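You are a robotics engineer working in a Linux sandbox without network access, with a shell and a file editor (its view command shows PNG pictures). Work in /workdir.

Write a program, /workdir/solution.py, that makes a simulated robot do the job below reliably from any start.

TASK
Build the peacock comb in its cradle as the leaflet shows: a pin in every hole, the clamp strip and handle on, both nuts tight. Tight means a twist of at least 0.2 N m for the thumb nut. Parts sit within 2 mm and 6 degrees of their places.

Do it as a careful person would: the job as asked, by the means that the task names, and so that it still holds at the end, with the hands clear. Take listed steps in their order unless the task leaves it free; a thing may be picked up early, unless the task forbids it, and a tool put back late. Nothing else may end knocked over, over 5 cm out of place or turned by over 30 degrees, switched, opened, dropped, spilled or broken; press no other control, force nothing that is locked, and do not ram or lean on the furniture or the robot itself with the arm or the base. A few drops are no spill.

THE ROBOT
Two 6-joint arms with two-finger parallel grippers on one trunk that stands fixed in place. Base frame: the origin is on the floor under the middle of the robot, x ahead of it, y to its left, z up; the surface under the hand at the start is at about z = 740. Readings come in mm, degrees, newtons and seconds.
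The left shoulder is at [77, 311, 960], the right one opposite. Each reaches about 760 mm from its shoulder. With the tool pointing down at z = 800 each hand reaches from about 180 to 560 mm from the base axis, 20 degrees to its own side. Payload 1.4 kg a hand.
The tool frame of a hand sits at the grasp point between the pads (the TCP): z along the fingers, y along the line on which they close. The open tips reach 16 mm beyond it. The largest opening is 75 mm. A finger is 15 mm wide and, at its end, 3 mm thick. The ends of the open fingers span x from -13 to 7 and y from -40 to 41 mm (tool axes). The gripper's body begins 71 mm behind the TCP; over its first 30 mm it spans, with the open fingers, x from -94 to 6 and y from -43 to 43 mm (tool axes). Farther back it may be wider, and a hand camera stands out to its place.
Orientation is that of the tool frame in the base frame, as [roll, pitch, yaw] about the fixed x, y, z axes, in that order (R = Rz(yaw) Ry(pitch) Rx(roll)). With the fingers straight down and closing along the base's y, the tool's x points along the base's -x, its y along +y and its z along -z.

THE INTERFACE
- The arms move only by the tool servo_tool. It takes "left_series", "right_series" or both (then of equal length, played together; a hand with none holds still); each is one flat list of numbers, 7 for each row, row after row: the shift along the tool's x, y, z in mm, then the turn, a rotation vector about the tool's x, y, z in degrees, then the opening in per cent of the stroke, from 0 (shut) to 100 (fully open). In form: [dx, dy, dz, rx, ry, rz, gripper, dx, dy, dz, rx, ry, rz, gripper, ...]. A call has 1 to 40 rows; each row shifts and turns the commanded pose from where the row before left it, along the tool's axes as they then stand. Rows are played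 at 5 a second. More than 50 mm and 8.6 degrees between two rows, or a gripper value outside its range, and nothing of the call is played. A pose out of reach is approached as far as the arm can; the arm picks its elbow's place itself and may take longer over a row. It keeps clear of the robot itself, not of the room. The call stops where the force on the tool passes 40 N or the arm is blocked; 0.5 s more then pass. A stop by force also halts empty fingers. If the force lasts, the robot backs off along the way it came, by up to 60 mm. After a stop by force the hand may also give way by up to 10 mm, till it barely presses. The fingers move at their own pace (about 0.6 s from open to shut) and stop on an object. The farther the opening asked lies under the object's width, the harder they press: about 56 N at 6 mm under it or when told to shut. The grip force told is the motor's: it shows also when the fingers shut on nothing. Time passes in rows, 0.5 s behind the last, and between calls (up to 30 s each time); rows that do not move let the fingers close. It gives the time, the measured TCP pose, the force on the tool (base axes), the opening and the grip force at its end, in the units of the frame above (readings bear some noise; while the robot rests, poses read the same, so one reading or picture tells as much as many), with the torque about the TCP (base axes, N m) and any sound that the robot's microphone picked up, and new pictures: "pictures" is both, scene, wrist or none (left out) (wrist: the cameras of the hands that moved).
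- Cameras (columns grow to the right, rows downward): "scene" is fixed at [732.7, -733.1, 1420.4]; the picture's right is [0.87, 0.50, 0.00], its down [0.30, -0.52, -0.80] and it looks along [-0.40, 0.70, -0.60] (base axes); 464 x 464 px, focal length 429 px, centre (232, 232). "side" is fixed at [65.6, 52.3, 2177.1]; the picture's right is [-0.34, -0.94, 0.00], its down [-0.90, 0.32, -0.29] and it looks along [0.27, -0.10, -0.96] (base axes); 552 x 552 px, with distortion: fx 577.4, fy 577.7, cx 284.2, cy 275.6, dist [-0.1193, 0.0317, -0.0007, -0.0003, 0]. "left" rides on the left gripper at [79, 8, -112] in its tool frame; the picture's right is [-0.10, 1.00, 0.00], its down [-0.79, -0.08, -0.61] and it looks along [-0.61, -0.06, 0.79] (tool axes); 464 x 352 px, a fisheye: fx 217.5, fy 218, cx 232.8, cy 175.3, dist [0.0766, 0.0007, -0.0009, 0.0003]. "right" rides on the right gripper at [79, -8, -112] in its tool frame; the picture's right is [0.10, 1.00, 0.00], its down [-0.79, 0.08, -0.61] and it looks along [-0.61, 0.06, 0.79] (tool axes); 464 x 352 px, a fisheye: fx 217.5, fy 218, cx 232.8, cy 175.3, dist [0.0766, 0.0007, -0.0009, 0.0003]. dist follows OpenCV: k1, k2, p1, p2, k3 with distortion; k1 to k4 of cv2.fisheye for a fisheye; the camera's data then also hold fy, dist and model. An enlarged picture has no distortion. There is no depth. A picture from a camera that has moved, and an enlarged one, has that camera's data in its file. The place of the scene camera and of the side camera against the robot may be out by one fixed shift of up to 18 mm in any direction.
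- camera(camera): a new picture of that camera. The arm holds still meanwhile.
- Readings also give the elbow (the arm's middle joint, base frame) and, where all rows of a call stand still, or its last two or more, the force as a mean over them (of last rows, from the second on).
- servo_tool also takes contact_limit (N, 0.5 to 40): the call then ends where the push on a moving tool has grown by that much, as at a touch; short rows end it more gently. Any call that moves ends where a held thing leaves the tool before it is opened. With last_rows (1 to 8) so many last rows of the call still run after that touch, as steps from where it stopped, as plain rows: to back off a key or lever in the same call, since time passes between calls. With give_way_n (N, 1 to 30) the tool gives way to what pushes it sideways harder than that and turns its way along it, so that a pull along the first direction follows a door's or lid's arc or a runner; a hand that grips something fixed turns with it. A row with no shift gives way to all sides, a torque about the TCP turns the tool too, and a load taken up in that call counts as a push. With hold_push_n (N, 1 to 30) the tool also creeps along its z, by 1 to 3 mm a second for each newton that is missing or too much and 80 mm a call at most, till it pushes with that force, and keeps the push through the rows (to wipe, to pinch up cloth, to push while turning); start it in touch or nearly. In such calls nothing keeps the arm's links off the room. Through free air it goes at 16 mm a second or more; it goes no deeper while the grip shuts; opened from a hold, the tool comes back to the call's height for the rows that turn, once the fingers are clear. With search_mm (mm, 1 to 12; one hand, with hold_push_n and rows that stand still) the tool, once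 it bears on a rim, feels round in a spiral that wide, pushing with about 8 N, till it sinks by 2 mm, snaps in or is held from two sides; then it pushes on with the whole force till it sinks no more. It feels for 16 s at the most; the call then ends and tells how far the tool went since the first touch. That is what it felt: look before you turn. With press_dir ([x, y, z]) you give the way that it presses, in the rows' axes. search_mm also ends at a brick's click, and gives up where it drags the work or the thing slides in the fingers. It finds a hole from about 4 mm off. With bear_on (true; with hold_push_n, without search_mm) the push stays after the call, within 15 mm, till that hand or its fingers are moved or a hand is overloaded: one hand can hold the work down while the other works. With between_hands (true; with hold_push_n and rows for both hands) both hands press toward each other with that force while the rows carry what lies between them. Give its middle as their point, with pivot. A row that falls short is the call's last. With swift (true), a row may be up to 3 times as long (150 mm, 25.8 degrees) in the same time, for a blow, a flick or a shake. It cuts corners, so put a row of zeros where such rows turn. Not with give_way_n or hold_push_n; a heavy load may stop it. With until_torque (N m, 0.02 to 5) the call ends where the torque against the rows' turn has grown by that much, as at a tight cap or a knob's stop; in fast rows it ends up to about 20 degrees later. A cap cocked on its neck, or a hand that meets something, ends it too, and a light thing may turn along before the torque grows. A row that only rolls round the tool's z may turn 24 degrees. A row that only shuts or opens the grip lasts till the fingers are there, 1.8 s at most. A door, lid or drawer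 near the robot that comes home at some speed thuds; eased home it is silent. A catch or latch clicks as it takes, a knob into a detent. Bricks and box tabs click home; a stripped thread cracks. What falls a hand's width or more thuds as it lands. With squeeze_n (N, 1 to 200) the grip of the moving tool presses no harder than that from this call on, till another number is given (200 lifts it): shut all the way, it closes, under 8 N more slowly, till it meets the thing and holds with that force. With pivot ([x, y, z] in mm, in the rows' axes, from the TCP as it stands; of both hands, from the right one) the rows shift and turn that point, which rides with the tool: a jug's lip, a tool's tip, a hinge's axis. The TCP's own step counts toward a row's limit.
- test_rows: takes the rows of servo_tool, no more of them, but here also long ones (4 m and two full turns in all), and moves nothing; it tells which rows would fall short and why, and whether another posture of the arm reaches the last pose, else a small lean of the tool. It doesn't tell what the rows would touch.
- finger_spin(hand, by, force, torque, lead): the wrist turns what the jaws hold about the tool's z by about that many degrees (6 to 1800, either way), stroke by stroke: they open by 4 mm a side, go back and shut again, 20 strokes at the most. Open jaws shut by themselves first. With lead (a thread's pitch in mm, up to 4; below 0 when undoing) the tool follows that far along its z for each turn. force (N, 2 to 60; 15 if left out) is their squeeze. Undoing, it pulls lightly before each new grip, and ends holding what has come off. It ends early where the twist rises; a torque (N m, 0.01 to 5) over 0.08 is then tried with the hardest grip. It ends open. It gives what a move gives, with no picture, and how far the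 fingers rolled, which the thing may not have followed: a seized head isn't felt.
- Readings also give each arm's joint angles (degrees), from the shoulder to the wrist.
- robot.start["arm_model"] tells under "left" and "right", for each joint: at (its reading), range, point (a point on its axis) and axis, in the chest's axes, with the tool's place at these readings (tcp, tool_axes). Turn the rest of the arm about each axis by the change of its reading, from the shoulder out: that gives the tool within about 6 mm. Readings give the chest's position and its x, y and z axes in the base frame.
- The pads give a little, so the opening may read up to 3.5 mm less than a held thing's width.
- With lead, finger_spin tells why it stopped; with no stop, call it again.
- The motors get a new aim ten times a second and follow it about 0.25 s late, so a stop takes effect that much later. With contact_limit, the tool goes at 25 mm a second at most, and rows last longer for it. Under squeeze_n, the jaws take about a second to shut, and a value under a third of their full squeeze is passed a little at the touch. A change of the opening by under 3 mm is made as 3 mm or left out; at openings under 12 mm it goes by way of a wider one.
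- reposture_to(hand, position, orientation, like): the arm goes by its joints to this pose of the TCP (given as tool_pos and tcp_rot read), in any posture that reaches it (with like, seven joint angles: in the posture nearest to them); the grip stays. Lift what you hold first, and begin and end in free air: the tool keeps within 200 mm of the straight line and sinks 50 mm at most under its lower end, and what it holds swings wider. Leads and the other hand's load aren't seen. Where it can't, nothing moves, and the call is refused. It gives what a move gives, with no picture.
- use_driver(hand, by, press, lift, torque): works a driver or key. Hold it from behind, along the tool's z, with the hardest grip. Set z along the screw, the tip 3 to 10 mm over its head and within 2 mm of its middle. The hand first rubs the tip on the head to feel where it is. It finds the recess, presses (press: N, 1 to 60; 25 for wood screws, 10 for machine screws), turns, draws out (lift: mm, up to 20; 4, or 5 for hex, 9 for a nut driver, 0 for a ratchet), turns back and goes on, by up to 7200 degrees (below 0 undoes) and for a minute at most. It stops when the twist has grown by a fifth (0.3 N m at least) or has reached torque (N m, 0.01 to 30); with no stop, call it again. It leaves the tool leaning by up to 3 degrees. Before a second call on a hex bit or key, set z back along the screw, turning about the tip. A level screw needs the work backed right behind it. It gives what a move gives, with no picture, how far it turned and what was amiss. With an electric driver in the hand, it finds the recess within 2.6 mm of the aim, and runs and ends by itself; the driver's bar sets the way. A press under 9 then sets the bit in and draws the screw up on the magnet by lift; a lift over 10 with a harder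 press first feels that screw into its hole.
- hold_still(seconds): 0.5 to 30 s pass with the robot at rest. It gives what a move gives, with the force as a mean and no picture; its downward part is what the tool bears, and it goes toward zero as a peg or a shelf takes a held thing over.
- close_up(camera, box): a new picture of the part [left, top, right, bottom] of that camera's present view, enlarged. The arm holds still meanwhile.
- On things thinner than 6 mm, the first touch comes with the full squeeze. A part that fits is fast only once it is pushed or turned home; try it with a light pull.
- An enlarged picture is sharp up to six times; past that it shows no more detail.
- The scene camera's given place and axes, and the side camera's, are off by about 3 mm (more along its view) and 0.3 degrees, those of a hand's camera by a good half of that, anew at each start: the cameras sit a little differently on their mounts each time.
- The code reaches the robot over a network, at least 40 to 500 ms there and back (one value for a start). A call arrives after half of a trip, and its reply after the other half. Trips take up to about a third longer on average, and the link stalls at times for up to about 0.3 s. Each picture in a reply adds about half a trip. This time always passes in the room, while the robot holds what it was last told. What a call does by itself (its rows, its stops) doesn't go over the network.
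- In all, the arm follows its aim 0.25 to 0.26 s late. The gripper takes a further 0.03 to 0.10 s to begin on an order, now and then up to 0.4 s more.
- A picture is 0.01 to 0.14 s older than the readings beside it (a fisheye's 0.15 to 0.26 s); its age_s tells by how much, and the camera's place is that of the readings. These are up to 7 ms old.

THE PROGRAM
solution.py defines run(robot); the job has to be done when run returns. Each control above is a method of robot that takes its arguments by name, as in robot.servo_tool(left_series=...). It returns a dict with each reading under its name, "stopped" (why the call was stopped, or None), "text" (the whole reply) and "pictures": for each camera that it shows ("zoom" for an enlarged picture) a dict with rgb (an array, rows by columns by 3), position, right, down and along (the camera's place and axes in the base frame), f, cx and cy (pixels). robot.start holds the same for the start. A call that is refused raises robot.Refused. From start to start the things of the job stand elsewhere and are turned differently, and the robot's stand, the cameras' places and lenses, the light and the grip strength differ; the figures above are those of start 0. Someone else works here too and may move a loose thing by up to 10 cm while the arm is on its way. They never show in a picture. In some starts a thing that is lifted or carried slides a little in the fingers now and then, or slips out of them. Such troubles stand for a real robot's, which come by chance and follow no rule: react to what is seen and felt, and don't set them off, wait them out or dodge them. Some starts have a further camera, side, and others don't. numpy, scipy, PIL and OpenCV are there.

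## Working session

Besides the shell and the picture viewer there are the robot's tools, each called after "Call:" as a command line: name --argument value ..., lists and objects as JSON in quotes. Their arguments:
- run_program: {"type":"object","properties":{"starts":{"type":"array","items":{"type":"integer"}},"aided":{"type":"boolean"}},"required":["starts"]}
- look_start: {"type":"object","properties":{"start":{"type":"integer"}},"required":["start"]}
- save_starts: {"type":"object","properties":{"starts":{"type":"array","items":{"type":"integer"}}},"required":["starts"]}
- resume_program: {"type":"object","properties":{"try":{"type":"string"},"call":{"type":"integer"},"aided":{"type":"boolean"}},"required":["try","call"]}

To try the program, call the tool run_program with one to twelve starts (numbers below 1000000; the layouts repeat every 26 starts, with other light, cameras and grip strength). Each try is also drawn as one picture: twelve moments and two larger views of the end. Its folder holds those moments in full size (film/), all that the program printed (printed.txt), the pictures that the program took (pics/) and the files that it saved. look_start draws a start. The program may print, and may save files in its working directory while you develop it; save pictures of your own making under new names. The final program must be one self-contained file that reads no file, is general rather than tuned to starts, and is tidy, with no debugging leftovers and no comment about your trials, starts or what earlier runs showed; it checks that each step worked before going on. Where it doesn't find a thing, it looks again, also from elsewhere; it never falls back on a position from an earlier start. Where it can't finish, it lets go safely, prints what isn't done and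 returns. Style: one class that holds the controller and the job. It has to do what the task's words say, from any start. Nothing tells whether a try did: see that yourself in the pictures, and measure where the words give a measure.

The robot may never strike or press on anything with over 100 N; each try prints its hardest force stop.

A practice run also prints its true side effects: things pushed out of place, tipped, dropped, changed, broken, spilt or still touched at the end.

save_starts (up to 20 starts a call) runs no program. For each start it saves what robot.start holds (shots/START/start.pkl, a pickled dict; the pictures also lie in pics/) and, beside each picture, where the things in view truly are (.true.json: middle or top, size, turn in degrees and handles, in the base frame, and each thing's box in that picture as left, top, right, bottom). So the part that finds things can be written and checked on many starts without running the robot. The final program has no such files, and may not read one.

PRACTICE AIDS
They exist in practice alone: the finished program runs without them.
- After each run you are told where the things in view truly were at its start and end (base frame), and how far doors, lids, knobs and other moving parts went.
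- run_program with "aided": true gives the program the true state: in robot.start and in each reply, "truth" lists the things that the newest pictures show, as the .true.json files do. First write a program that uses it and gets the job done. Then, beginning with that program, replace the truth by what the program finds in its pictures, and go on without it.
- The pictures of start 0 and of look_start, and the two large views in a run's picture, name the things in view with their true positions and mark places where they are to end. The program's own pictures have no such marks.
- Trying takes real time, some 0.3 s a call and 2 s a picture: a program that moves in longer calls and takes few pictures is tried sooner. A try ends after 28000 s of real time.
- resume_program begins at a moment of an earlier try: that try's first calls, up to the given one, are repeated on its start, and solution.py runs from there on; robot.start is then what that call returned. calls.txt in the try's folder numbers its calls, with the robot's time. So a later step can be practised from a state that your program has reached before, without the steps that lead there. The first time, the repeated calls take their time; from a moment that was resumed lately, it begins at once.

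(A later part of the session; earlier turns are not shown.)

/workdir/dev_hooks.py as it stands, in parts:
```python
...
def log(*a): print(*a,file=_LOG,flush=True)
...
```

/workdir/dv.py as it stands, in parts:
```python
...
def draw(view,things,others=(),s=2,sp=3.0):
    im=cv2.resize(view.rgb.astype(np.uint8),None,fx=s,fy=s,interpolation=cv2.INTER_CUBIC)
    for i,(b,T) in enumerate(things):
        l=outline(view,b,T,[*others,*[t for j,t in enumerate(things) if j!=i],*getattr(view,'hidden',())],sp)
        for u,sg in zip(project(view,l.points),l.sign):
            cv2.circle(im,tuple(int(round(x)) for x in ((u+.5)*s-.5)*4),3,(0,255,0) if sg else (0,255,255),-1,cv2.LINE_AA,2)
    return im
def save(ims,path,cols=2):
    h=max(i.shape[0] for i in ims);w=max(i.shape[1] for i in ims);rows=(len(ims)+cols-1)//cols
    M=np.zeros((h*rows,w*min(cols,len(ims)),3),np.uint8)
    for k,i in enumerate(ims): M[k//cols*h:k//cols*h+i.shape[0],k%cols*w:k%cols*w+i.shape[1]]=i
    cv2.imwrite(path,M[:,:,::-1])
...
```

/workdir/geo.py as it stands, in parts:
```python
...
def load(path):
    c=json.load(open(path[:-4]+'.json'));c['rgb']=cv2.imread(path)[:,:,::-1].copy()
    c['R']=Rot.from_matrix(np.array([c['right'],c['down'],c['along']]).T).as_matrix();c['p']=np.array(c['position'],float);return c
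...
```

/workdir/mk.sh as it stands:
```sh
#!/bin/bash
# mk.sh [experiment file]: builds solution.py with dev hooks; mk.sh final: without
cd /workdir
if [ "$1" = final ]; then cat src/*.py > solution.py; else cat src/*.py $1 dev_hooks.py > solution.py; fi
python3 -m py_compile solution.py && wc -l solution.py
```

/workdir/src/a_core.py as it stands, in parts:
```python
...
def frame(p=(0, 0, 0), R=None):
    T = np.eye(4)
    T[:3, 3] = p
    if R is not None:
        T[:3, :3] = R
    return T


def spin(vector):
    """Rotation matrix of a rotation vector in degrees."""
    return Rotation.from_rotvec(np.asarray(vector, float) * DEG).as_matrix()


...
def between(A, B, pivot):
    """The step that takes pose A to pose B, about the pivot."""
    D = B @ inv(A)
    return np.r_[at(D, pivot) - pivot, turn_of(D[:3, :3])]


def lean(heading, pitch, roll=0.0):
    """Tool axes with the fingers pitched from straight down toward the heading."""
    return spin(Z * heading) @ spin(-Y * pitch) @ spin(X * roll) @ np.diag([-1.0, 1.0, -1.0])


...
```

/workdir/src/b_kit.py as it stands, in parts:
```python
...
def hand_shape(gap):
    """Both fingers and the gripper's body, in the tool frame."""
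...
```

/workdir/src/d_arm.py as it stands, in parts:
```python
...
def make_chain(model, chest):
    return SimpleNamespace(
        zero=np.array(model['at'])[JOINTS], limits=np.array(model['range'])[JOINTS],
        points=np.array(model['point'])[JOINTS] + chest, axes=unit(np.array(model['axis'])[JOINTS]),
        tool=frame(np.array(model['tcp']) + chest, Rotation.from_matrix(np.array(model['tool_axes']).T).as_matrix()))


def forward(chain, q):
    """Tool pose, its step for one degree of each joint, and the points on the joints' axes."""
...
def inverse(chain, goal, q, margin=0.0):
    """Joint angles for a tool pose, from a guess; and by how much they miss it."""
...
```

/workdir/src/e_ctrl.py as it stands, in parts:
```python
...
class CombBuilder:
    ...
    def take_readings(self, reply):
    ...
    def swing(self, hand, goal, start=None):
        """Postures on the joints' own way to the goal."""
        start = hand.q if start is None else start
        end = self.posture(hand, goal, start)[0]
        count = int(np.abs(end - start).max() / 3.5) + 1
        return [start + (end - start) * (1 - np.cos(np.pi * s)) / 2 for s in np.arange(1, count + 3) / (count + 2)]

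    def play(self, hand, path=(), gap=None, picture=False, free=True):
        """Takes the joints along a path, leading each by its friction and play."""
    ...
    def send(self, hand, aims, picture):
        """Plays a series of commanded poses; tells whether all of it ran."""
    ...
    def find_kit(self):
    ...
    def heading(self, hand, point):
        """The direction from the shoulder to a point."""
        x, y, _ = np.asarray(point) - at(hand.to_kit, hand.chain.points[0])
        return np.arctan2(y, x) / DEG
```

View /workdir/tmp/a.png

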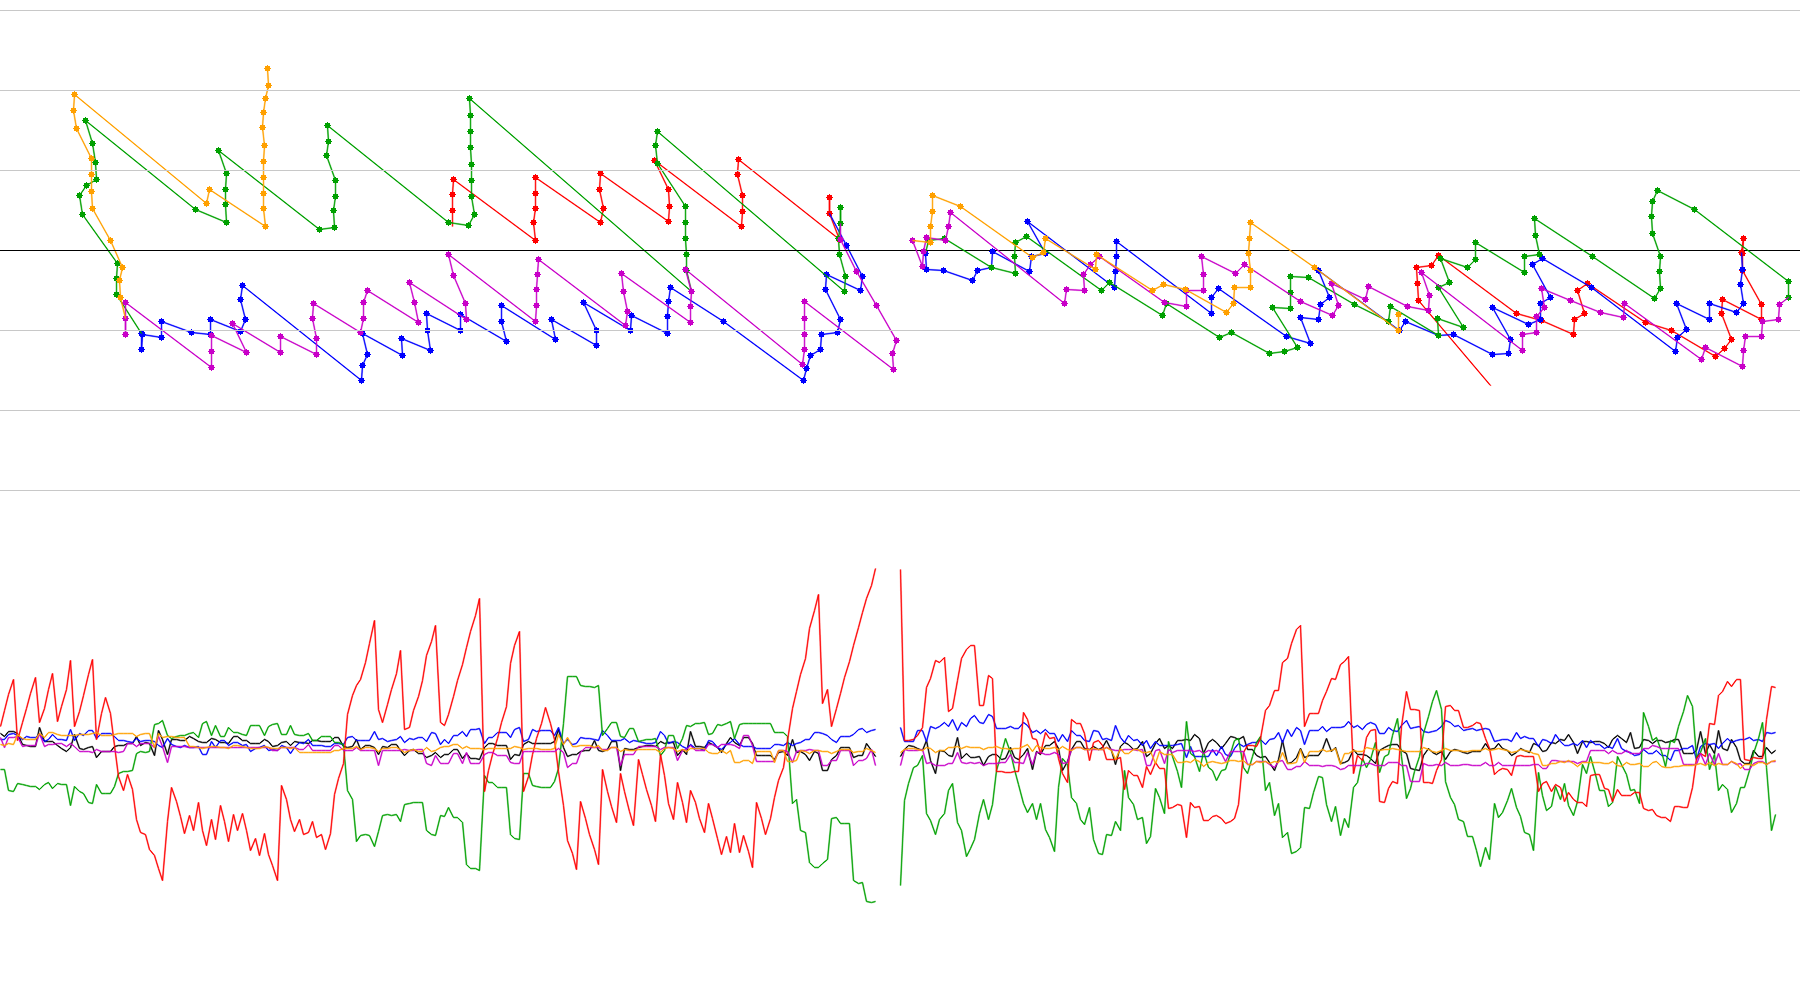

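```bash
cd /workdir && cat > tmp/t7.py <<'EOF'
exec(open('/workdir/dv.py').read())
for st in (0,2,5,9):
  D=pickle.load(open(f'runs/008_start{st}/log.pkl','rb'))
  for h in ('left','right'):
    P=[d for d in D if d['kind']=='play' and d['h']==h and len(d['path']) and np.abs(d['path'][-1]-d['q0']).max()<2]
    W=np.array([d['path'][-1]-d['q0'] for d in P]);G=np.array([d['q']-d['q0'] for d in P]);Q=np.array([d['q'] for d in P])
    for m in (Q[:,1]<np.median(Q[:,1]),Q[:,1]>=np.median(Q[:,1])):
      print(st,h,m.sum(),Q[m].mean(0).round(0),'still',np.array([np.sqrt((G[m&(W[:,j]==0),j]**2).mean()) for j in range(6)]),'moved err',np.array([np.sqrt(((G-W)[m&(W[:,j]!=0),j]**2).mean()) for j in range(6)]))
D=[d for d in pickle.load(open('runs/009_start5/log.pkl','rb')) if d['kind']=='id']
s=pickle.load(open('shots/5/start.pkl','rb'));ch=make_chain(s['arm_model']['left'],np.array(s['chest position']))
print(forward(ch,D[0]['q'])[1])
for d in D[70:125]:
    A,B=forward(ch,d['c'])[0],forward(ch,d['q'])[0];print(d['t'],d['q']-D[0]['q'],d['c']-d['q'],between(B,A,B[:3,3]))
EOF
python3 tmp/t7.py 2>/dev/null
```

```text
0 left 43 [11. 23. 97. 27. 90.  0.] still [0.06 0.03 0.04 0.07 0.05 0.04] moved err [0.12 0.19 0.15 0.26 0.14 0.15]
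0 left 43 [31. 38. 76. 32. 90.  1.] still [0.05 0.04 0.05 0.12 0.06 0.05] moved err [ nan 0.13 0.4  0.37 0.12 0.14]
0 right 34 [  5.  22. 100.  25.  91.  -3.] still [0.07 0.03 0.04 0.07 0.08 0.05] moved err [0.29 0.22 0.14 0.22 0.33 0.13]
0 right 35 [26. 31. 86. 29. 91. -2.] still [0.05 0.05 0.03 0.07 0.06 0.07] moved err [0.25 0.1  0.04 0.21 0.2  0.15]
2 left 52 [  6.  21. 101.  23.  89.  -2.] still [0.08 0.04 0.05 0.12 0.08 0.05] moved err [0.14 0.19  nan 0.15 0.19 0.15]
2 left 53 [26. 30. 88. 26. 89. -2.] still [0.06 0.04 0.09 0.17 0.08 0.04] moved err [ nan 0.13 0.08 0.29 0.09 0.16]
2 right 40 [11. 25. 96. 26. 89. -1.] still [0.07 0.04 0.04 0.1  0.05 0.02] moved err [0.07 0.14 0.42 0.24 0.16 0.12]
2 right 40 [29. 36. 79. 31. 89. -1.] still [0.06 0.02 0.07 0.1  0.07 0.05] moved err [0.15 0.18 0.49 0.31 0.15 0.12]
5 left 39 [13. 29. 90. 32. 87. -1.] still [0.05 0.04 0.05 0.1  0.06 0.03] moved err [ nan 0.15 0.25 0.24 0.12 0.12]
5 left 40 [34. 48. 59. 42. 88. -2.] still [0.05 0.06 0.29 0.34 0.06 0.05] moved err [ nan 0.23 0.41 0.27 0.19 0.12]
5 right 44 [-3. 24. 98. 26. 88. -2.] still [0.07 0.05 0.17 0.16 0.05 0.04] moved err [0.34 0.14 0.29 0.2  0.15 0.14]
5 right 44 [19. 29. 91. 28. 89. -1.] still [0.06 0.03 0.19 0.11 0.08 0.05] moved err [0.02 0.16 0.14 0.37 0.23 0.14]
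9 left 38 [ 1. 24. 97. 27. 92.  1.] still [0.07 0.04 0.04 0.09 0.06 0.05] moved err [0.23 0.14  nan 0.28 0.21 0.11]
9 left 38 [22. 30. 89. 29. 93.  2.] still [0.07 0.04 0.06 0.11 0.05 0.03] moved err [ nan 0.2  0.08 0.29 0.07 0.15]
9 right 31 [19. 27. 94. 25. 92. -4.] still [0.07 0.04 0.1  0.13 0.07 0.05] moved err [0.32 0.14 0.18 0.29 0.14 0.13]
9 right 31 [35. 43. 68. 34. 92. -4.] still [0.06 0.04 0.22 0.16 0.06 0.03] moved err [0.18 0.17 0.5  0.31 0.15 0.1 ]
[[-5.4  -0.88 -3.6  -3.27  1.64 -0.43]
 [-7.94  0.6   2.43  2.2   2.39 -0.63]
 [-0.   -9.25 -6.01 -1.63 -0.04  0.01]
 [ 0.    0.56  0.56  0.56  0.7  -0.44]
 [ 0.    0.83  0.83  0.83 -0.47  0.31]
 [-1.    0.   -0.   -0.    0.54  0.84]]
101.7 [-0.03  0.08 -0.21 -1.41 -0.    0.03] [ 0.05  0.04  0.09 -0.53  0.   -0.02] [ 1.1  -1.28  0.02 -0.22 -0.34 -0.06]
102.9 [-0.02  0.05 -0.22 -1.52 -0.03  0.03] [ 0.04  0.06  0.1  -0.52  0.03 -0.02] [ 1.1  -1.07 -0.3  -0.17 -0.31 -0.04]
104.2 [-0.03  0.08 -0.17 -1.7  -0.    0.02] [ 0.06  0.03  0.06 -0.44 -0.   -0.01] [ 0.89 -1.26  0.15 -0.19 -0.3  -0.07]
105.5 [-0.03  0.08 -0.17 -1.7  -0.    0.02] [ 0.06  0.03  0.06 -0.54 -0.   -0.01] [ 1.21 -1.48  0.33 -0.25 -0.38 -0.07]
106.7 [-0.03  0.08 -0.2  -1.81 -0.    0.02] [ 0.05  0.03  0.09 -0.53 -0.   -0.01] [ 1.09 -1.34  0.12 -0.22 -0.35 -0.07]
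107.9 [-0.03  0.09 -0.2  -1.81 -0.    0.02] [ 0.05  0.02  0.08 -0.62 -0.   -0.01] [ 1.41 -1.56  0.39 -0.28 -0.44 -0.06]
109.2 [-0.03  0.09 -0.2  -1.81 -0.    0.02] [ 0.05  0.02  0.08 -0.52 -0.   -0.01] [ 1.09 -1.34  0.21 -0.23 -0.35 -0.07]
110.5 [-0.06  0.08 -0.16 -1.96 -0.03  0.01] [ 0.08  0.04  0.04 -0.28  0.03 -0.  ] [ 0.32 -1.04 -0.14 -0.09 -0.18 -0.07]
111.7 [-0.06  0.08 -0.16 -1.96 -0.03  0.01] [ 0.08  0.04  0.04 -0.18  0.03 -0.  ] [ 0.   -0.82 -0.32 -0.03 -0.09 -0.07]
113.0 [ 0.    0.08 -0.15 -1.96  0.   -0.  ] [ 0.02  0.04  0.03 -0.08 -0.01  0.01] [-0.02 -0.27 -0.4  -0.02 -0.   -0.02]
114.3 [ 0.01  0.04  0.14 -2.16  0.   -0.  ] [ 0.02  0.08 -0.25  0.22 -0.    0.01] [ 0.02 -0.23  0.44  0.02  0.04 -0.01]
115.5 [-0.    0.03  0.19 -2.18  0.   -0.  ] [ 0.02  0.09 -0.31  0.34 -0.    0.01] [-0.22 -0.17  0.49  0.06  0.1  -0.02]
116.7 [-0.05  0.06  0.46 -2.14 -0.01 -0.01] [ 0.07  0.06 -0.57  0.4   0.01  0.02] [ 0.36 -1.02  2.29 -0.07 -0.1  -0.04]
118.0 [ 0.02  0.05  0.42 -2.08  0.    0.  ] [ 0.    0.06 -0.53  0.44 -0.    0.  ] [ 0.4  -0.33  1.91 -0.02 -0.02 -0.  ]
119.3 [-0.01  0.06  0.41 -2.09  0.   -0.  ] [ 0.03  0.06 -0.53  0.55 -0.    0.01] [-0.1  -0.3   1.74  0.03  0.07 -0.02]
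120.5 [-0.01  0.05  0.42 -2.1   0.   -0.01] [ 0.03  0.06 -0.53  0.66 -0.01  0.01] [-0.46 -0.06  1.53  0.1   0.17 -0.02]
121.8 [ 0.    0.    0.49 -2.15  0.   -0.  ] [ 0.02  0.11 -0.61  0.81 -0.    0.01] [-0.65  0.19  1.24  0.17  0.27 -0.01]
123.0 [ 0.05  0.05  0.39 -1.49  0.1   0.02] [-0.03  0.07 -0.51  0.26 -0.1  -0.01] [ 0.94 -0.62  2.04 -0.17 -0.11 -0.03]
124.2 [ 0.    0.05  0.29 -1.31  0.   -0.  ] [ 0.02  0.07 -0.41  0.17 -0.    0.01] [ 0.71 -0.74  1.54 -0.1  -0.13 -0.01]
125.5 [ 0.01  0.06  0.29 -1.32  0.    0.  ] [ 0.01  0.06 -0.4   0.28 -0.    0.01] [ 0.4  -0.44  1.45 -0.04 -0.05 -0.01]
126.7 [-0.01  0.06  0.29 -1.32  0.   -0.01] [ 0.03  0.06 -0.41  0.38 -0.    0.01] [-0.02 -0.4   1.29  0.01  0.03 -0.02]
128.0 [-0.01  0.05  0.29 -1.32  0.   -0.01] [ 0.03  0.07 -0.41  0.48 -0.    0.01] [-0.35 -0.18  1.03  0.07  0.12 -0.02]
129.2 [ 0.03  0.03  0.33 -1.36 -0.    0.01] [-0.    0.08 -0.45  0.62 -0.    0.  ] [-0.47  0.36  0.89  0.14  0.22  0.  ]
130.8 [ 0.06  0.07  0.22 -0.77 -0.    0.02] [-0.04  0.04 -0.34  0.13  0.   -0.01] [ 0.96 -0.2   1.42 -0.08 -0.14  0.03]
132.0 [ 0.03  0.05  0.22 -0.68 -0.    0.01] [-0.    0.07 -0.33  0.14 -0.   -0.  ] [ 0.72 -0.43  1.15 -0.07 -0.11  0.  ]
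133.2 [ 0.02  0.05  0.21 -0.68 -0.    0.01] [ 0.    0.06 -0.33  0.25 -0.    0.  ] [ 0.32 -0.22  0.98 -0.01 -0.01 -0.  ]
134.5 [ 0.05  0.04  0.21 -0.68 -0.    0.02] [-0.02  0.08 -0.33  0.34  0.   -0.01] [0.16 0.19 0.72 0.05 0.07 0.02]
135.8 [ 0.05  0.04  0.21 -0.68 -0.    0.02] [-0.02  0.08 -0.33  0.44  0.   -0.01] [-0.17  0.41  0.56  0.11  0.15  0.02]
137.0 [ 0.07  0.06  0.38 -0.73  0.08 -0.01] [-0.05  0.05 -0.5   0.59 -0.08  0.01] [-0.04  0.29  1.55  0.01  0.16  0.02]
138.3 [ 0.06  0.    0.41 -0.71  0.1   0.02] [-0.03  0.11 -0.53  0.68 -0.1  -0.01] [-0.37  0.3   1.06  0.08  0.25 -0.03]
139.5 [ 0.04  0.01  0.42 -0.72  0.03  0.01] [-0.01  0.1  -0.53  0.78 -0.03 -0.01] [-0.69  0.52  0.99  0.18  0.3  -0.01]
140.7 [ 0.07  0.08  0.3  -0.01  0.08 -0.01] [-0.05  0.04 -0.41  0.17 -0.08  0.01] [ 1.   -0.46  1.87 -0.18 -0.13  0.01]
142.0 [ 0.05  0.05  0.3   0.11  0.08 -0.01] [-0.03  0.06 -0.41  0.15 -0.08  0.02] [ 0.96 -0.6   1.64 -0.18 -0.12  0.  ]
143.2 [ 0.05  0.08  0.25  0.14  0.08 -0.01] [-0.03  0.04 -0.36  0.22 -0.08  0.02] [ 0.58 -0.35  1.46 -0.13 -0.04  0.  ]
144.5 [ 0.02  0.02  0.3   0.13  0.02 -0.02] [ 0.    0.09 -0.42  0.33 -0.02  0.03] [ 0.28 -0.32  1.15 -0.02  0.02  0.01]
145.7 [ 0.02  0.02  0.3   0.13  0.02 -0.02] [ 0.    0.09 -0.42  0.43 -0.02  0.03] [-0.05 -0.1   0.99  0.03  0.11  0.01]
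146.9 [ 0.08 -0.    0.34  0.12  0.08 -0.  ] [-0.05  0.12 -0.45  0.54 -0.08  0.01] [-0.08  0.37  0.77  0.05  0.21  0.02]
148.2 [ 0.04  0.03  0.6   0.12  0.02 -0.01] [-0.02  0.09 -0.72  0.64 -0.02  0.02] [ 0.49 -0.19  2.47 -0.02  0.02  0.03]
149.4 [ 0.07 -0.01  0.62  0.12  0.08 -0.  ] [-0.05  0.13 -0.74  0.74 -0.08  0.01] [0.28 0.1  2.07 0.01 0.15 0.02]
150.7 [ 0.07 -0.01  0.62  0.12  0.08 -0.  ] [-0.05  0.13 -0.74  0.84 -0.08  0.01] [-0.05  0.32  1.91  0.06  0.23  0.02]
151.9 [ 0.08 -0.02  0.64  0.11  0.08 -0.  ] [-0.06  0.14 -0.75  0.95 -0.08  0.01] [-0.34  0.58  1.73  0.12  0.32  0.02]
153.2 [0.   0.08 0.04 1.42 0.03 0.  ] [ 0.02  0.04 -0.16 -0.26 -0.03  0.  ] [ 1.24 -1.16  0.98 -0.23 -0.3  -0.03]
154.4 [-0.02  0.03  0.09  1.39  0.01 -0.  ] [ 0.04  0.08 -0.2  -0.13 -0.01  0.01] [ 0.83 -1.11  0.66 -0.15 -0.2  -0.04]
155.6 [-0.02  0.03  0.09  1.39  0.01 -0.  ] [ 0.04  0.08 -0.2  -0.03 -0.01  0.01] [ 0.5  -0.89  0.5  -0.1  -0.12 -0.04]
156.9 [-0.    0.01  0.12  1.39  0.03  0.  ] [ 0.03  0.11 -0.24  0.07 -0.03  0.01] [ 0.32 -0.63  0.29 -0.06 -0.03 -0.04]
158.2 [-0.    0.01  0.12  1.39  0.03  0.  ] [ 0.03  0.11 -0.24  0.17 -0.03  0.01] [-0.01 -0.41  0.14 -0.    0.06 -0.04]
159.5 [-0.    0.01  0.12  1.39  0.03  0.  ] [ 0.03  0.11 -0.24  0.27 -0.03  0.01] [-0.34 -0.19 -0.01  0.06  0.14 -0.04]
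160.7 [0.08 0.04 0.41 1.22 0.08 0.  ] [-0.06  0.08 -0.53  0.54 -0.08  0.01] [ 0.26  0.22  1.61 -0.01  0.11  0.03]
161.9 [ 0.05 -0.01  0.44  1.21  0.08 -0.01] [-0.03  0.13 -0.55  0.65 -0.08  0.02] [-0.26  0.18  1.1   0.06  0.24  0.  ]
163.2 [ 0.06 -0.03  0.44  1.22  0.08 -0.01] [-0.03  0.14 -0.56  0.74 -0.08  0.02] [-0.51  0.42  0.86  0.12  0.32  0.01]
164.5 [-0.01  0.06  0.03  2.32  0.01  0.  ] [ 0.04  0.06 -0.15 -0.26 -0.01  0.  ] [ 1.14 -1.21  0.73 -0.21 -0.28 -0.04]
165.8 [-0.03  0.05  0.03  2.33  0.01 -0.  ] [ 0.06  0.07 -0.15 -0.17 -0.01  0.01] [ 0.71 -1.16  0.5  -0.15 -0.2  -0.05]
167.0 [-0.02 -0.01  0.11  2.29  0.01  0.  ] [ 0.04  0.13 -0.22 -0.03 -0.01  0.01] [ 0.55 -0.9   0.21 -0.08 -0.1  -0.04]
168.2 [-0.02 -0.    0.11  2.29  0.01  0.  ] [ 0.04  0.12 -0.23  0.07 -0.01  0.01] [ 0.22 -0.68  0.16 -0.03 -0.02 -0.04]
169.5 [-0.02 -0.01  0.12  2.29  0.01  0.  ] [ 0.04  0.12 -0.23  0.17 -0.01  0.01] [-0.03 -0.45  0.01  0.02  0.05 -0.04]
```

```bash
cd /workdir && cat > exp/e2.py <<'EOF'

def run(robot):
    b=CombBuilder(robot);b.find_kit();rnd=np.random.default_rng(1)
    hand=b.hands[0]
    b.play(b.hands[1],b.swing(b.hands[1],hand.to_kit@frame((265,-457,1010),lean(0,0))))
    p=np.array([0,60,900.]);G=frame(p,lean(b.heading(hand,p),33))
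    b.play(hand,b.swing(hand,G),gap=30)
    c=hand.q.copy();q0=c.copy()
    def show(tag):
        T,J,_=forward(hand.chain,hand.q);e=between(T,hand.aim,T[:3,3]);R=spin(Z*hand.q[0]).round(6);R=spin(-Z*hand.q[0]).T
        log(tag,'%.1f'%b.reply['time_s'],hand.q-q0,'lag',inverse(hand.chain,hand.aim,hand.q)[0]-hand.q,'e',R@e[:3],'F',R@b.reply['left_ft_force'],R@b.reply['left_moment'])
    def go(c,tag,n=1):
        b.send(hand,[forward(hand.chain,c)[0]]*n,False);show(tag)
    go(c,'c',3)
    for k in range(5): go(c,'same',3)
    for k in range(3): b.take_readings(robot.hold_still(seconds=2));show('hold')
    for d in (.3,.3,.3,-.3,-.3,-.3,-.3,-.3,-.3,.9):
        c[1]+=d;go(c,'j2 %+.1f'%d,3);go(c,'same   ',3)
    for d in (.15,.15,.15,.15,-.15,-.15,-.15,-.15):
        c[3]+=d;go(c,'j4 %+.1f'%d,3);go(c,'same   ',3)
    for d in (1,-1,1,-1,1,-1):
        c[5]+=d;go(c,'j6 %+.1f'%d,3);go(c,'same   ',3)
EOF
./mk.sh exp/e2.py
```

```text
764 solution.py
```

Call:
run_program --starts '[5]'

```text
start 5: the program ran to its end; ended at 111 s after 59 calls; force stops 0; side effects: none; picture: runs/010_start5/film.png
truly, at the start (base frame, mm): comb pin middle [531.0, 130.0, 788.0], turned -90.0 degrees; comb pin middle [531.0, 172.0, 788.0], turned -90.0 degrees; comb pin middle [531.0, 214.0, 788.0], turned -90.0 degrees; comb pin middle [531.0, 256.0, 788.0], turned -90.0 degrees; comb pin middle [531.0, -270.0, 788.0], turned -90.0 degrees; comb pin middle [531.0, -312.0, 788.0], turned -90.0 degrees; comb pin middle [531.0, -354.0, 788.0], turned -90.0 degrees; comb pin middle [531.0, -396.0, 788.0], turned -90.0 degrees; clamp strip middle [406.0, 130.0, 765.0], turned -90.0 degrees; comb handle middle [336.0, -291.0, 770.0], turned -109.0 degrees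; thumb nut middle [315.0, 63.0, 753.0], turned 90.0 degrees; thumb nut middle [469.0, 118.0, 760.0], turned -108.0 degrees; comb bar middle [511.0, -70.0, 821.0], turned -90.0 degrees; kit board middle [481.0, -70.0, 773.0], turned -90.0 degrees
truly, at the end (base frame, mm): comb pin middle [531.0, 130.0, 788.0], turned -90.0 degrees; comb pin middle [531.0, 172.0, 788.0], turned -90.0 degrees; comb pin middle [531.0, 214.0, 788.0], turned -90.0 degrees; comb pin middle [531.0, 256.0, 788.0], turned -90.0 degrees; comb pin middle [531.0, -270.0, 788.0], turned -90.0 degrees; comb pin middle [531.0, -312.0, 788.0], turned -90.0 degrees; comb pin middle [531.0, -354.0, 788.0], turned -90.0 degrees; comb pin middle [531.0, -396.0, 788.0], turned -90.0 degrees; clamp strip middle [406.0, 130.0, 765.0], turned -90.0 degrees; comb handle middle [336.0, -291.0, 770.0], turned -109.0 degrees; thumb nut middle [315.0, 63.0, 753.0], turned 90.0 degrees; thumb nut middle [469.0, 118.0, 760.0], turned -108.0 degrees; comb bar middle [511.0, -70.0, 821.0], turned -90.0 degrees; kit board middle [481.0, -70.0, 773.0], turned -90.0 degrees; leaflet middle [806.0, -112.0, 873.0], turned -102.0 degrees
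```

```bash
cd /workdir && cat runs/010_start5/dev.txt
```

```text
#1 r t8 rows 18 at [-250.8 -392.5 1007.8] err [ 1.1 -3.1 -2.2 -0.4  0.4  0.1] dq [-55.6   1.9  -1.4  -0.3   0.3 -55.6] F [-1.9, 1.2, -2.2] [0.01, 0.02, -0.03] gap 75.1 0.1
#2 l t13 rows 20 at [ -1.5  60.  897.6] err [-1.5 -0.  -2.4 -0.4  0.7 -0.1] dq [ 60.3  38.8 -27.4 -44.1  -0.7  26.1] F [-3.9, 3.5, -0.1] [0.06, 0.04, -0.03] gap 29.9 0.1
c 14.5 [-0.08  0.    0.01  0.11 -0.01 -0.02] lag [ 0.08 -0.   -0.01 -0.1   0.01  0.02] e [ 0.47 -0.74  0.29] F [-1.66 -0.39 -0.8 ] [-0.   -0.01  0.05]
same 16.2 [-0.08  0.    0.01  0.11 -0.01 -0.02] lag [ 0.08 -0.   -0.01 -0.1   0.01  0.02] e [ 0.47 -0.74  0.29] F [ 0.02  1.22 -0.8 ] [0.02 0.   0.02]
same 17.9 [-0.08 -0.    0.01  0.11 -0.01 -0.02] lag [ 0.08  0.   -0.01 -0.11  0.01  0.02] e [ 0.47 -0.74  0.2 ] F [-1.61  0.24  0.2 ] [-0.   -0.01  0.02]
same 19.5 [-0.08 -0.01  0.02  0.09 -0.01 -0.03] lag [ 0.08  0.01 -0.02 -0.09  0.01  0.03] e [ 0.42 -0.74  0.17] F [-0.19  0.11 -0.1 ] [-0.01 -0.03  0.02]
same 21.1 [-0.08 -0.01  0.    0.08 -0.01 -0.02] lag [ 0.08  0.01 -0.   -0.08  0.01  0.02] e [ 0.32 -0.72  0.08] F [-0.61 -0.17 -0.5 ] [-0.02 -0.04  0.03]
same 22.8 [-0.08 -0.01  0.    0.08 -0.01 -0.02] lag [ 0.08  0.01 -0.   -0.08  0.01  0.02] e [ 0.32 -0.72  0.08] F [-1.17  0.66 -0.7 ] [-0.01 -0.03 -0.01]
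hold 25.6 [-0.08 -0.02 -0.    0.09 -0.01 -0.02] lag [ 0.08  0.02  0.   -0.09  0.01  0.02] e [ 0.32 -0.72 -0.01] F [ 0.69  0.22 -1.1 ] [ 0.01 -0.03  0.02]
hold 28.5 [-0.08 -0.02 -0.    0.09 -0.01 -0.02] lag [ 0.08  0.02  0.   -0.09  0.01  0.02] e [ 0.32 -0.72 -0.01] F [-0.02 -0.86 -0.5 ] [ 0.   -0.04 -0.05]
hold 31.3 [-0.07 -0.02 -0.01  0.09 -0.01 -0.02] lag [ 0.07  0.02  0.01 -0.09  0.01  0.02] e [ 0.28 -0.64 -0.11] F [-1.03  0.27 -0.2 ] [-0.03 -0.02  0.  ]
j2 +0.3 33.0 [-0.04 -0.06  0.06 -0.07 -0.02 -0.01] lag [ 0.04  0.36 -0.06  0.07  0.02  0.01] e [-0.41 -0.39 -3.1 ] F [1.61 0.12 0.3 ] [-0.03  0.03  0.02]
same    34.7 [-0.05 -0.08  0.12 -0.1  -0.02 -0.01] lag [ 0.05  0.38 -0.12  0.1   0.02  0.01] e [-0.3  -0.47 -2.99] F [2.24 0.43 1.  ] [-0.02 -0.03 -0.01]
j2 +0.3 36.3 [-0.08 -0.02  0.05  0.04 -0.08 -0.02] lag [ 0.08  0.62 -0.05 -0.04  0.08  0.02] e [-0.35 -0.53 -5.34] F [-0.5  -0.33  0.6 ] [-0.02 -0.02  0.  ]
same    38.0 [-0.1  -0.04  0.05  0.05 -0.08 -0.03] lag [ 0.1   0.64 -0.05 -0.05  0.08  0.03] e [-0.34 -0.73 -5.52] F [-1.28  0.11  0.8 ] [0.02 0.04 0.  ]
j2 +0.3 39.6 [-0.04  0.28 -0.05  0.34  0.01 -0.01] lag [ 0.04  0.62  0.05 -0.34 -0.01  0.01] e [ 0.39 -0.43 -5.5 ] F [-3.61 -0.02 -0.5 ] [-0.   -0.01  0.01]
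same    41.3 [-0.04  0.28 -0.05  0.34  0.01 -0.01] lag [ 0.04  0.62  0.05 -0.34 -0.01  0.01] e [ 0.39 -0.43 -5.5 ] F [-2.94 -0.65 -1.1 ] [ 0.04  0.   -0.02]
j2 -0.3 43.0 [ 0.02  0.24  0.03 -0.01  0.02 -0.02] lag [-0.02  0.36 -0.03  0.01 -0.02  0.02] e [-0.32  0.13 -3.19] F [0.78 0.28 1.3 ] [-0.02 -0.02 -0.01]
same    44.6 [ 0.03  0.24  0.04 -0.    0.02 -0.02] lag [-0.03  0.36 -0.04  0.   -0.02  0.02] e [-0.26  0.18 -3.1 ] F [-0.39 -0.5   0.2 ] [-0.02  0.01 -0.01]
j2 -0.3 46.3 [-0.    0.23  0.04  0.   -0.   -0.  ] lag [ 0.    0.07 -0.04 -0.01  0.    0.  ] e [ 0.1  -0.02 -0.42] F [-0.48  0.89  0.1 ] [ 0.01 -0.02 -0.01]
same    47.9 [-0.    0.23  0.04  0.   -0.   -0.  ] lag [ 0.    0.07 -0.04 -0.01  0.    0.  ] e [ 0.1  -0.02 -0.42] F [ 0.02  0.86 -0.7 ] [-0.03  0.01 -0.02]
j2 -0.3 49.6 [ 0.03  0.25 -0.1   0.31  0.02 -0.02] lag [-0.03 -0.25  0.09 -0.31 -0.02  0.02] e [1.09 0.19 2.22] F [-3.08  0.09 -0.6 ] [ 0.01 -0.05 -0.02]
same    51.2 [ 0.03  0.23 -0.11  0.32  0.02 -0.02] lag [-0.03 -0.23  0.1  -0.31 -0.02  0.02] e [1.05 0.26 2.04] F [-3.25  1.06 -1.9 ] [-0.03 -0.06  0.  ]
j2 -0.3 52.9 [ 0.03  0.19 -0.06  0.25  0.02 -0.02] lag [-0.03 -0.49  0.06 -0.25 -0.02  0.02] e [1.28 0.21 4.6 ] F [ 0.31 -0.64  0.2 ] [ 0.01  0.04 -0.01]
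same    54.5 [ 0.03  0.18 -0.05  0.24  0.02 -0.02] lag [-0.03 -0.48  0.05 -0.24 -0.02  0.02] e [1.23 0.21 4.48] F [ 1.75 -0.27 -0.1 ] [-0.01  0.03  0.  ]
j2 -0.3 56.2 [ 0.    0.16 -0.05  0.15 -0.    0.  ] lag [-0.   -0.76  0.05 -0.15  0.   -0.  ] e [1.18 0.   6.97] F [ 1.75 -0.27 -0.4 ] [0.01 0.02 0.  ]
same    57.8 [ 0.    0.13 -0.03  0.15 -0.    0.  ] lag [-0.   -0.73  0.03 -0.15  0.   -0.  ] e [1.23 0.   6.81] F [2.58 0.65 0.  ] [-0.04 -0.   -0.01]
j2 -0.3 59.5 [-0.01  0.1  -0.07  0.22  0.   -0.  ] lag [ 0.01 -1.    0.07 -0.22 -0.    0.  ] e [ 1.61 -0.07  9.21] F [ 2.5  -0.13 -0.7 ] [ 0.   -0.04  0.02]
same    61.1 [-0.01  0.07 -0.08  0.23  0.   -0.  ] lag [ 0.01 -0.97  0.08 -0.23 -0.    0.  ] e [ 1.53 -0.12  8.84] F [ 2.06 -0.91 -1.  ] [-0.02 -0.05 -0.01]
j2 +0.9 62.8 [-0.01  0.11  0.04  0.04  0.   -0.  ] lag [ 0.01 -0.11 -0.04 -0.04 -0.    0.  ] e [ 0.48 -0.1   1.31] F [-0.34  1.22  0.  ] [ 0.02 -0.02  0.01]
same    64.5 [-0.01  0.11  0.04  0.04  0.   -0.  ] lag [ 0.01 -0.11 -0.04 -0.04 -0.    0.  ] e [ 0.48 -0.1   1.31] F [0.11 0.56 0.  ] [-0.   -0.01 -0.02]
j4 +0.1 66.1 [-0.01  0.11  0.04  0.04  0.   -0.  ] lag [ 0.01 -0.11 -0.04  0.11 -0.    0.  ] e [-0.11 -0.1   1.07] F [ 0.2  -0.47 -0.5 ] [ 0.02 -0.01 -0.01]
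same    67.8 [-0.01  0.1   0.04  0.05  0.   -0.  ] lag [ 0.01 -0.1  -0.04  0.1  -0.    0.  ] e [-0.12 -0.1   0.98] F [ 0.22  1.11 -0.6 ] [-0.03 -0.02  0.  ]
j4 +0.1 69.4 [-0.01  0.1   0.04  0.05  0.   -0.  ] lag [ 0.01 -0.1  -0.04  0.25 -0.    0.  ] e [-0.71 -0.1   0.74] F [ 0.14 -0.03 -0.7 ] [-0.02 -0.04 -0.01]
same    71.0 [-0.01  0.1   0.04  0.05  0.   -0.  ] lag [ 0.01 -0.1  -0.04  0.25 -0.    0.  ] e [-0.71 -0.1   0.74] F [ 0.11  0.19 -0.7 ] [-0.02 -0.01  0.  ]
j4 +0.1 72.7 [-0.01  0.06  0.11  0.03  0.   -0.  ] lag [ 0.01 -0.06 -0.1   0.42 -0.    0.  ] e [-1.14 -0.12  0.52] F [2.8  0.32 0.9 ] [-0.    0.02  0.  ]
same    74.3 [-0.01  0.07  0.11  0.02  0.   -0.  ] lag [ 0.01 -0.07 -0.11  0.43 -0.    0.  ] e [-1.14 -0.12  0.61] F [ 2.94 -0.07  0.  ] [-0.04 -0.    0.01]
j4 +0.1 76.1 [ 0.06  0.11  0.02  0.6   0.03 -0.01] lag [-0.06 -0.11 -0.02 -0.   -0.03  0.01] e [0.21 0.46 1.12] F [-1.39  0.27 -0.2 ] [-0.02 -0.04  0.01]
same    77.7 [ 0.07  0.11  0.01  0.6   0.1  -0.01] lag [-0.07 -0.11 -0.01  0.   -0.1   0.01] e [0.14 0.4  1.03] F [-1.47  0.57 -0.6 ] [ 0.01 -0.04 -0.02]
j4 -0.1 79.4 [-0.01  0.11  0.02  0.4   0.03 -0.  ] lag [ 0.01 -0.11 -0.02  0.05 -0.03  0.  ] e [ 0.02 -0.21  1.06] F [ 0.94 -0.33 -0.4 ] [-0.01  0.01 -0.02]
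same    81.0 [-0.02  0.11  0.02  0.41  0.03 -0.01] lag [ 0.02 -0.11 -0.02  0.04 -0.03  0.01] e [ 0.06 -0.29  1.06] F [1.86 0.65 1.  ] [ 0.02  0.   -0.05]
j4 -0.1 82.7 [-0.01  0.1   0.03  0.42  0.03 -0.  ] lag [ 0.01 -0.1  -0.03 -0.12 -0.03  0.  ] e [ 0.71 -0.24  1.3 ] F [2.24 0.79 0.3 ] [-0.    0.04  0.04]
same    84.3 [-0.04  0.11  0.02  0.41  0.01 -0.01] lag [ 0.04 -0.11 -0.02 -0.11 -0.02  0.01] e [ 0.63 -0.48  1.3 ] F [-1.17  0.3   0.2 ] [ 0.   -0.02 -0.01]
j4 -0.1 86.0 [-0.05  0.11  0.01  0.4   0.02 -0.01] lag [ 0.05 -0.11 -0.01 -0.25 -0.02  0.01] e [ 1.16 -0.53  1.45] F [-0.56  0.11  0.1 ] [-0.01 -0.03  0.01]
same    87.6 [-0.05  0.1   0.    0.4  -0.02 -0.01] lag [ 0.05 -0.1  -0.   -0.25  0.02  0.01] e [ 1.12 -0.43  1.36] F [-1.19 -0.56 -0.2 ] [ 0.05 -0.02 -0.01]
j4 -0.1 89.3 [-0.04  0.1  -0.    0.4  -0.02 -0.01] lag [ 0.04 -0.1   0.   -0.4   0.02  0.01] e [ 1.67 -0.36  1.51] F [ 0.03 -0.22  0.6 ] [0.02 0.02 0.02]
same    91.0 [-0.05  0.1  -0.01  0.38 -0.02 -0.01] lag [ 0.05 -0.1   0.   -0.37  0.02  0.01] e [ 1.57 -0.41  1.47] F [-0.42  0.8  -0.7 ] [-0.02  0.02  0.03]
j6 +1.0 92.6 [-0.01  0.08  0.01  0.41 -0.    0.97] lag [ 0.01 -0.08 -0.01 -0.41  0.    0.03] e [ 1.73 -0.14  1.43] F [-0.58  0.33 -0.2 ] [-0.01 -0.03 -0.03]
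same    94.2 [-0.01  0.11 -0.05  0.44 -0.    0.97] lag [ 0.01 -0.11  0.05 -0.44  0.    0.03] e [ 1.63 -0.07  1.41] F [-0.3  -0.08 -1.5 ] [ 0.04  0.03 -0.02]
j6 -1.0 96.0 [-0.04  0.12 -0.07  0.3  -0.01  0.18] lag [ 0.04 -0.12  0.07 -0.3   0.01 -0.18] e [ 1.01 -0.17  1.17] F [-3.05  0.24 -1.6 ] [-0.03 -0.04  0.  ]
same    97.6 [ 0.09  0.11 -0.07  0.21  0.    0.18] lag [-0.09 -0.11  0.07 -0.21 -0.   -0.18] e [0.63 0.97 0.88] F [ 2.69 -0.23  0.8 ] [-0.05  0.05  0.  ]
j6 +1.0 99.2 [ 0.03  0.06  0.03 -0.06  0.01  0.58] lag [-0.03 -0.06 -0.03  0.06 -0.01  0.42] e [-0.   -0.08  0.64] F [2.55 0.87 0.2 ] [-0.02  0.03  0.01]
same    100.9 [ 0.03  0.06  0.04 -0.05  0.01  0.58] lag [-0.03 -0.06 -0.04  0.05 -0.01  0.42] e [ 0.06 -0.03  0.74] F [ 2.75 -0.32 -0.3 ] [-0.    0.02 -0.03]
j6 -1.0 102.5 [-0.04  0.1  -0.05  0.03 -0.08  0.3 ] lag [ 0.04 -0.1   0.05 -0.03  0.08 -0.3 ] e [0.03 0.05 0.68] F [-1.19 -0.56  0.5 ] [-0.01 -0.01  0.01]
same    104.3 [-0.04  0.1  -0.05  0.03 -0.08  0.3 ] lag [ 0.04 -0.1   0.05 -0.03  0.08 -0.3 ] e [0.03 0.05 0.68] F [-0.27 -1.03 -1.  ] [-0.01 -0.02  0.01]
j6 +1.0 105.9 [ 0.04  0.07  0.01 -0.    0.1   0.67] lag [-0.04 -0.07 -0.01  0.   -0.1   0.33] e [ 0.11 -0.17  0.71] F [ 0.75  0.14 -0.3 ] [-0.02 -0.02 -0.01]
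same    107.6 [0.05 0.06 0.01 0.01 0.1  0.68] lag [-0.05 -0.06 -0.01 -0.   -0.1   0.32] e [ 0.12 -0.04  0.62] F [0.89 0.12 0.3 ] [ 0.02 -0.01 -0.04]
j6 -1.0 109.2 [-0.01  0.09 -0.05  0.04  0.02  0.4 ] lag [ 0.01 -0.09  0.05 -0.03 -0.02 -0.4 ] e [0.02 0.11 0.59] F [-0.3  -0.81  0.1 ] [ 0.02 -0.01  0.05]
same    110.9 [-0.01  0.09 -0.05  0.04  0.02  0.4 ] lag [ 0.01 -0.09  0.05 -0.03 -0.02 -0.4 ] e [0.02 0.11 0.59] F [-0.94  0.33 -0.5 ] [ 0.03 -0.01  0.03]
```

```bash
cd /workdir && cat > tmp/t9.py <<'EOF'
exec(open('/workdir/dv.py').read())
ims=[]
for st,h in ((0,'left'),(5,'left'),(9,'right')):
    for d in pickle.load(open(f'runs/008_start{st}/log.pkl','rb')):
        if d['kind']=='finger' and d['h']==h:
            v=d['view'];v.hidden=[];v.rgb=(v.rgb/255)**.6*255
            ims.append(draw(v,[(hand_shape(d['gap']),d['T'])],s=1,sp=8))
save(ims,'tmp/a.png',4)
EOF
python3 tmp/t9.py
```

```text
(no output)
```

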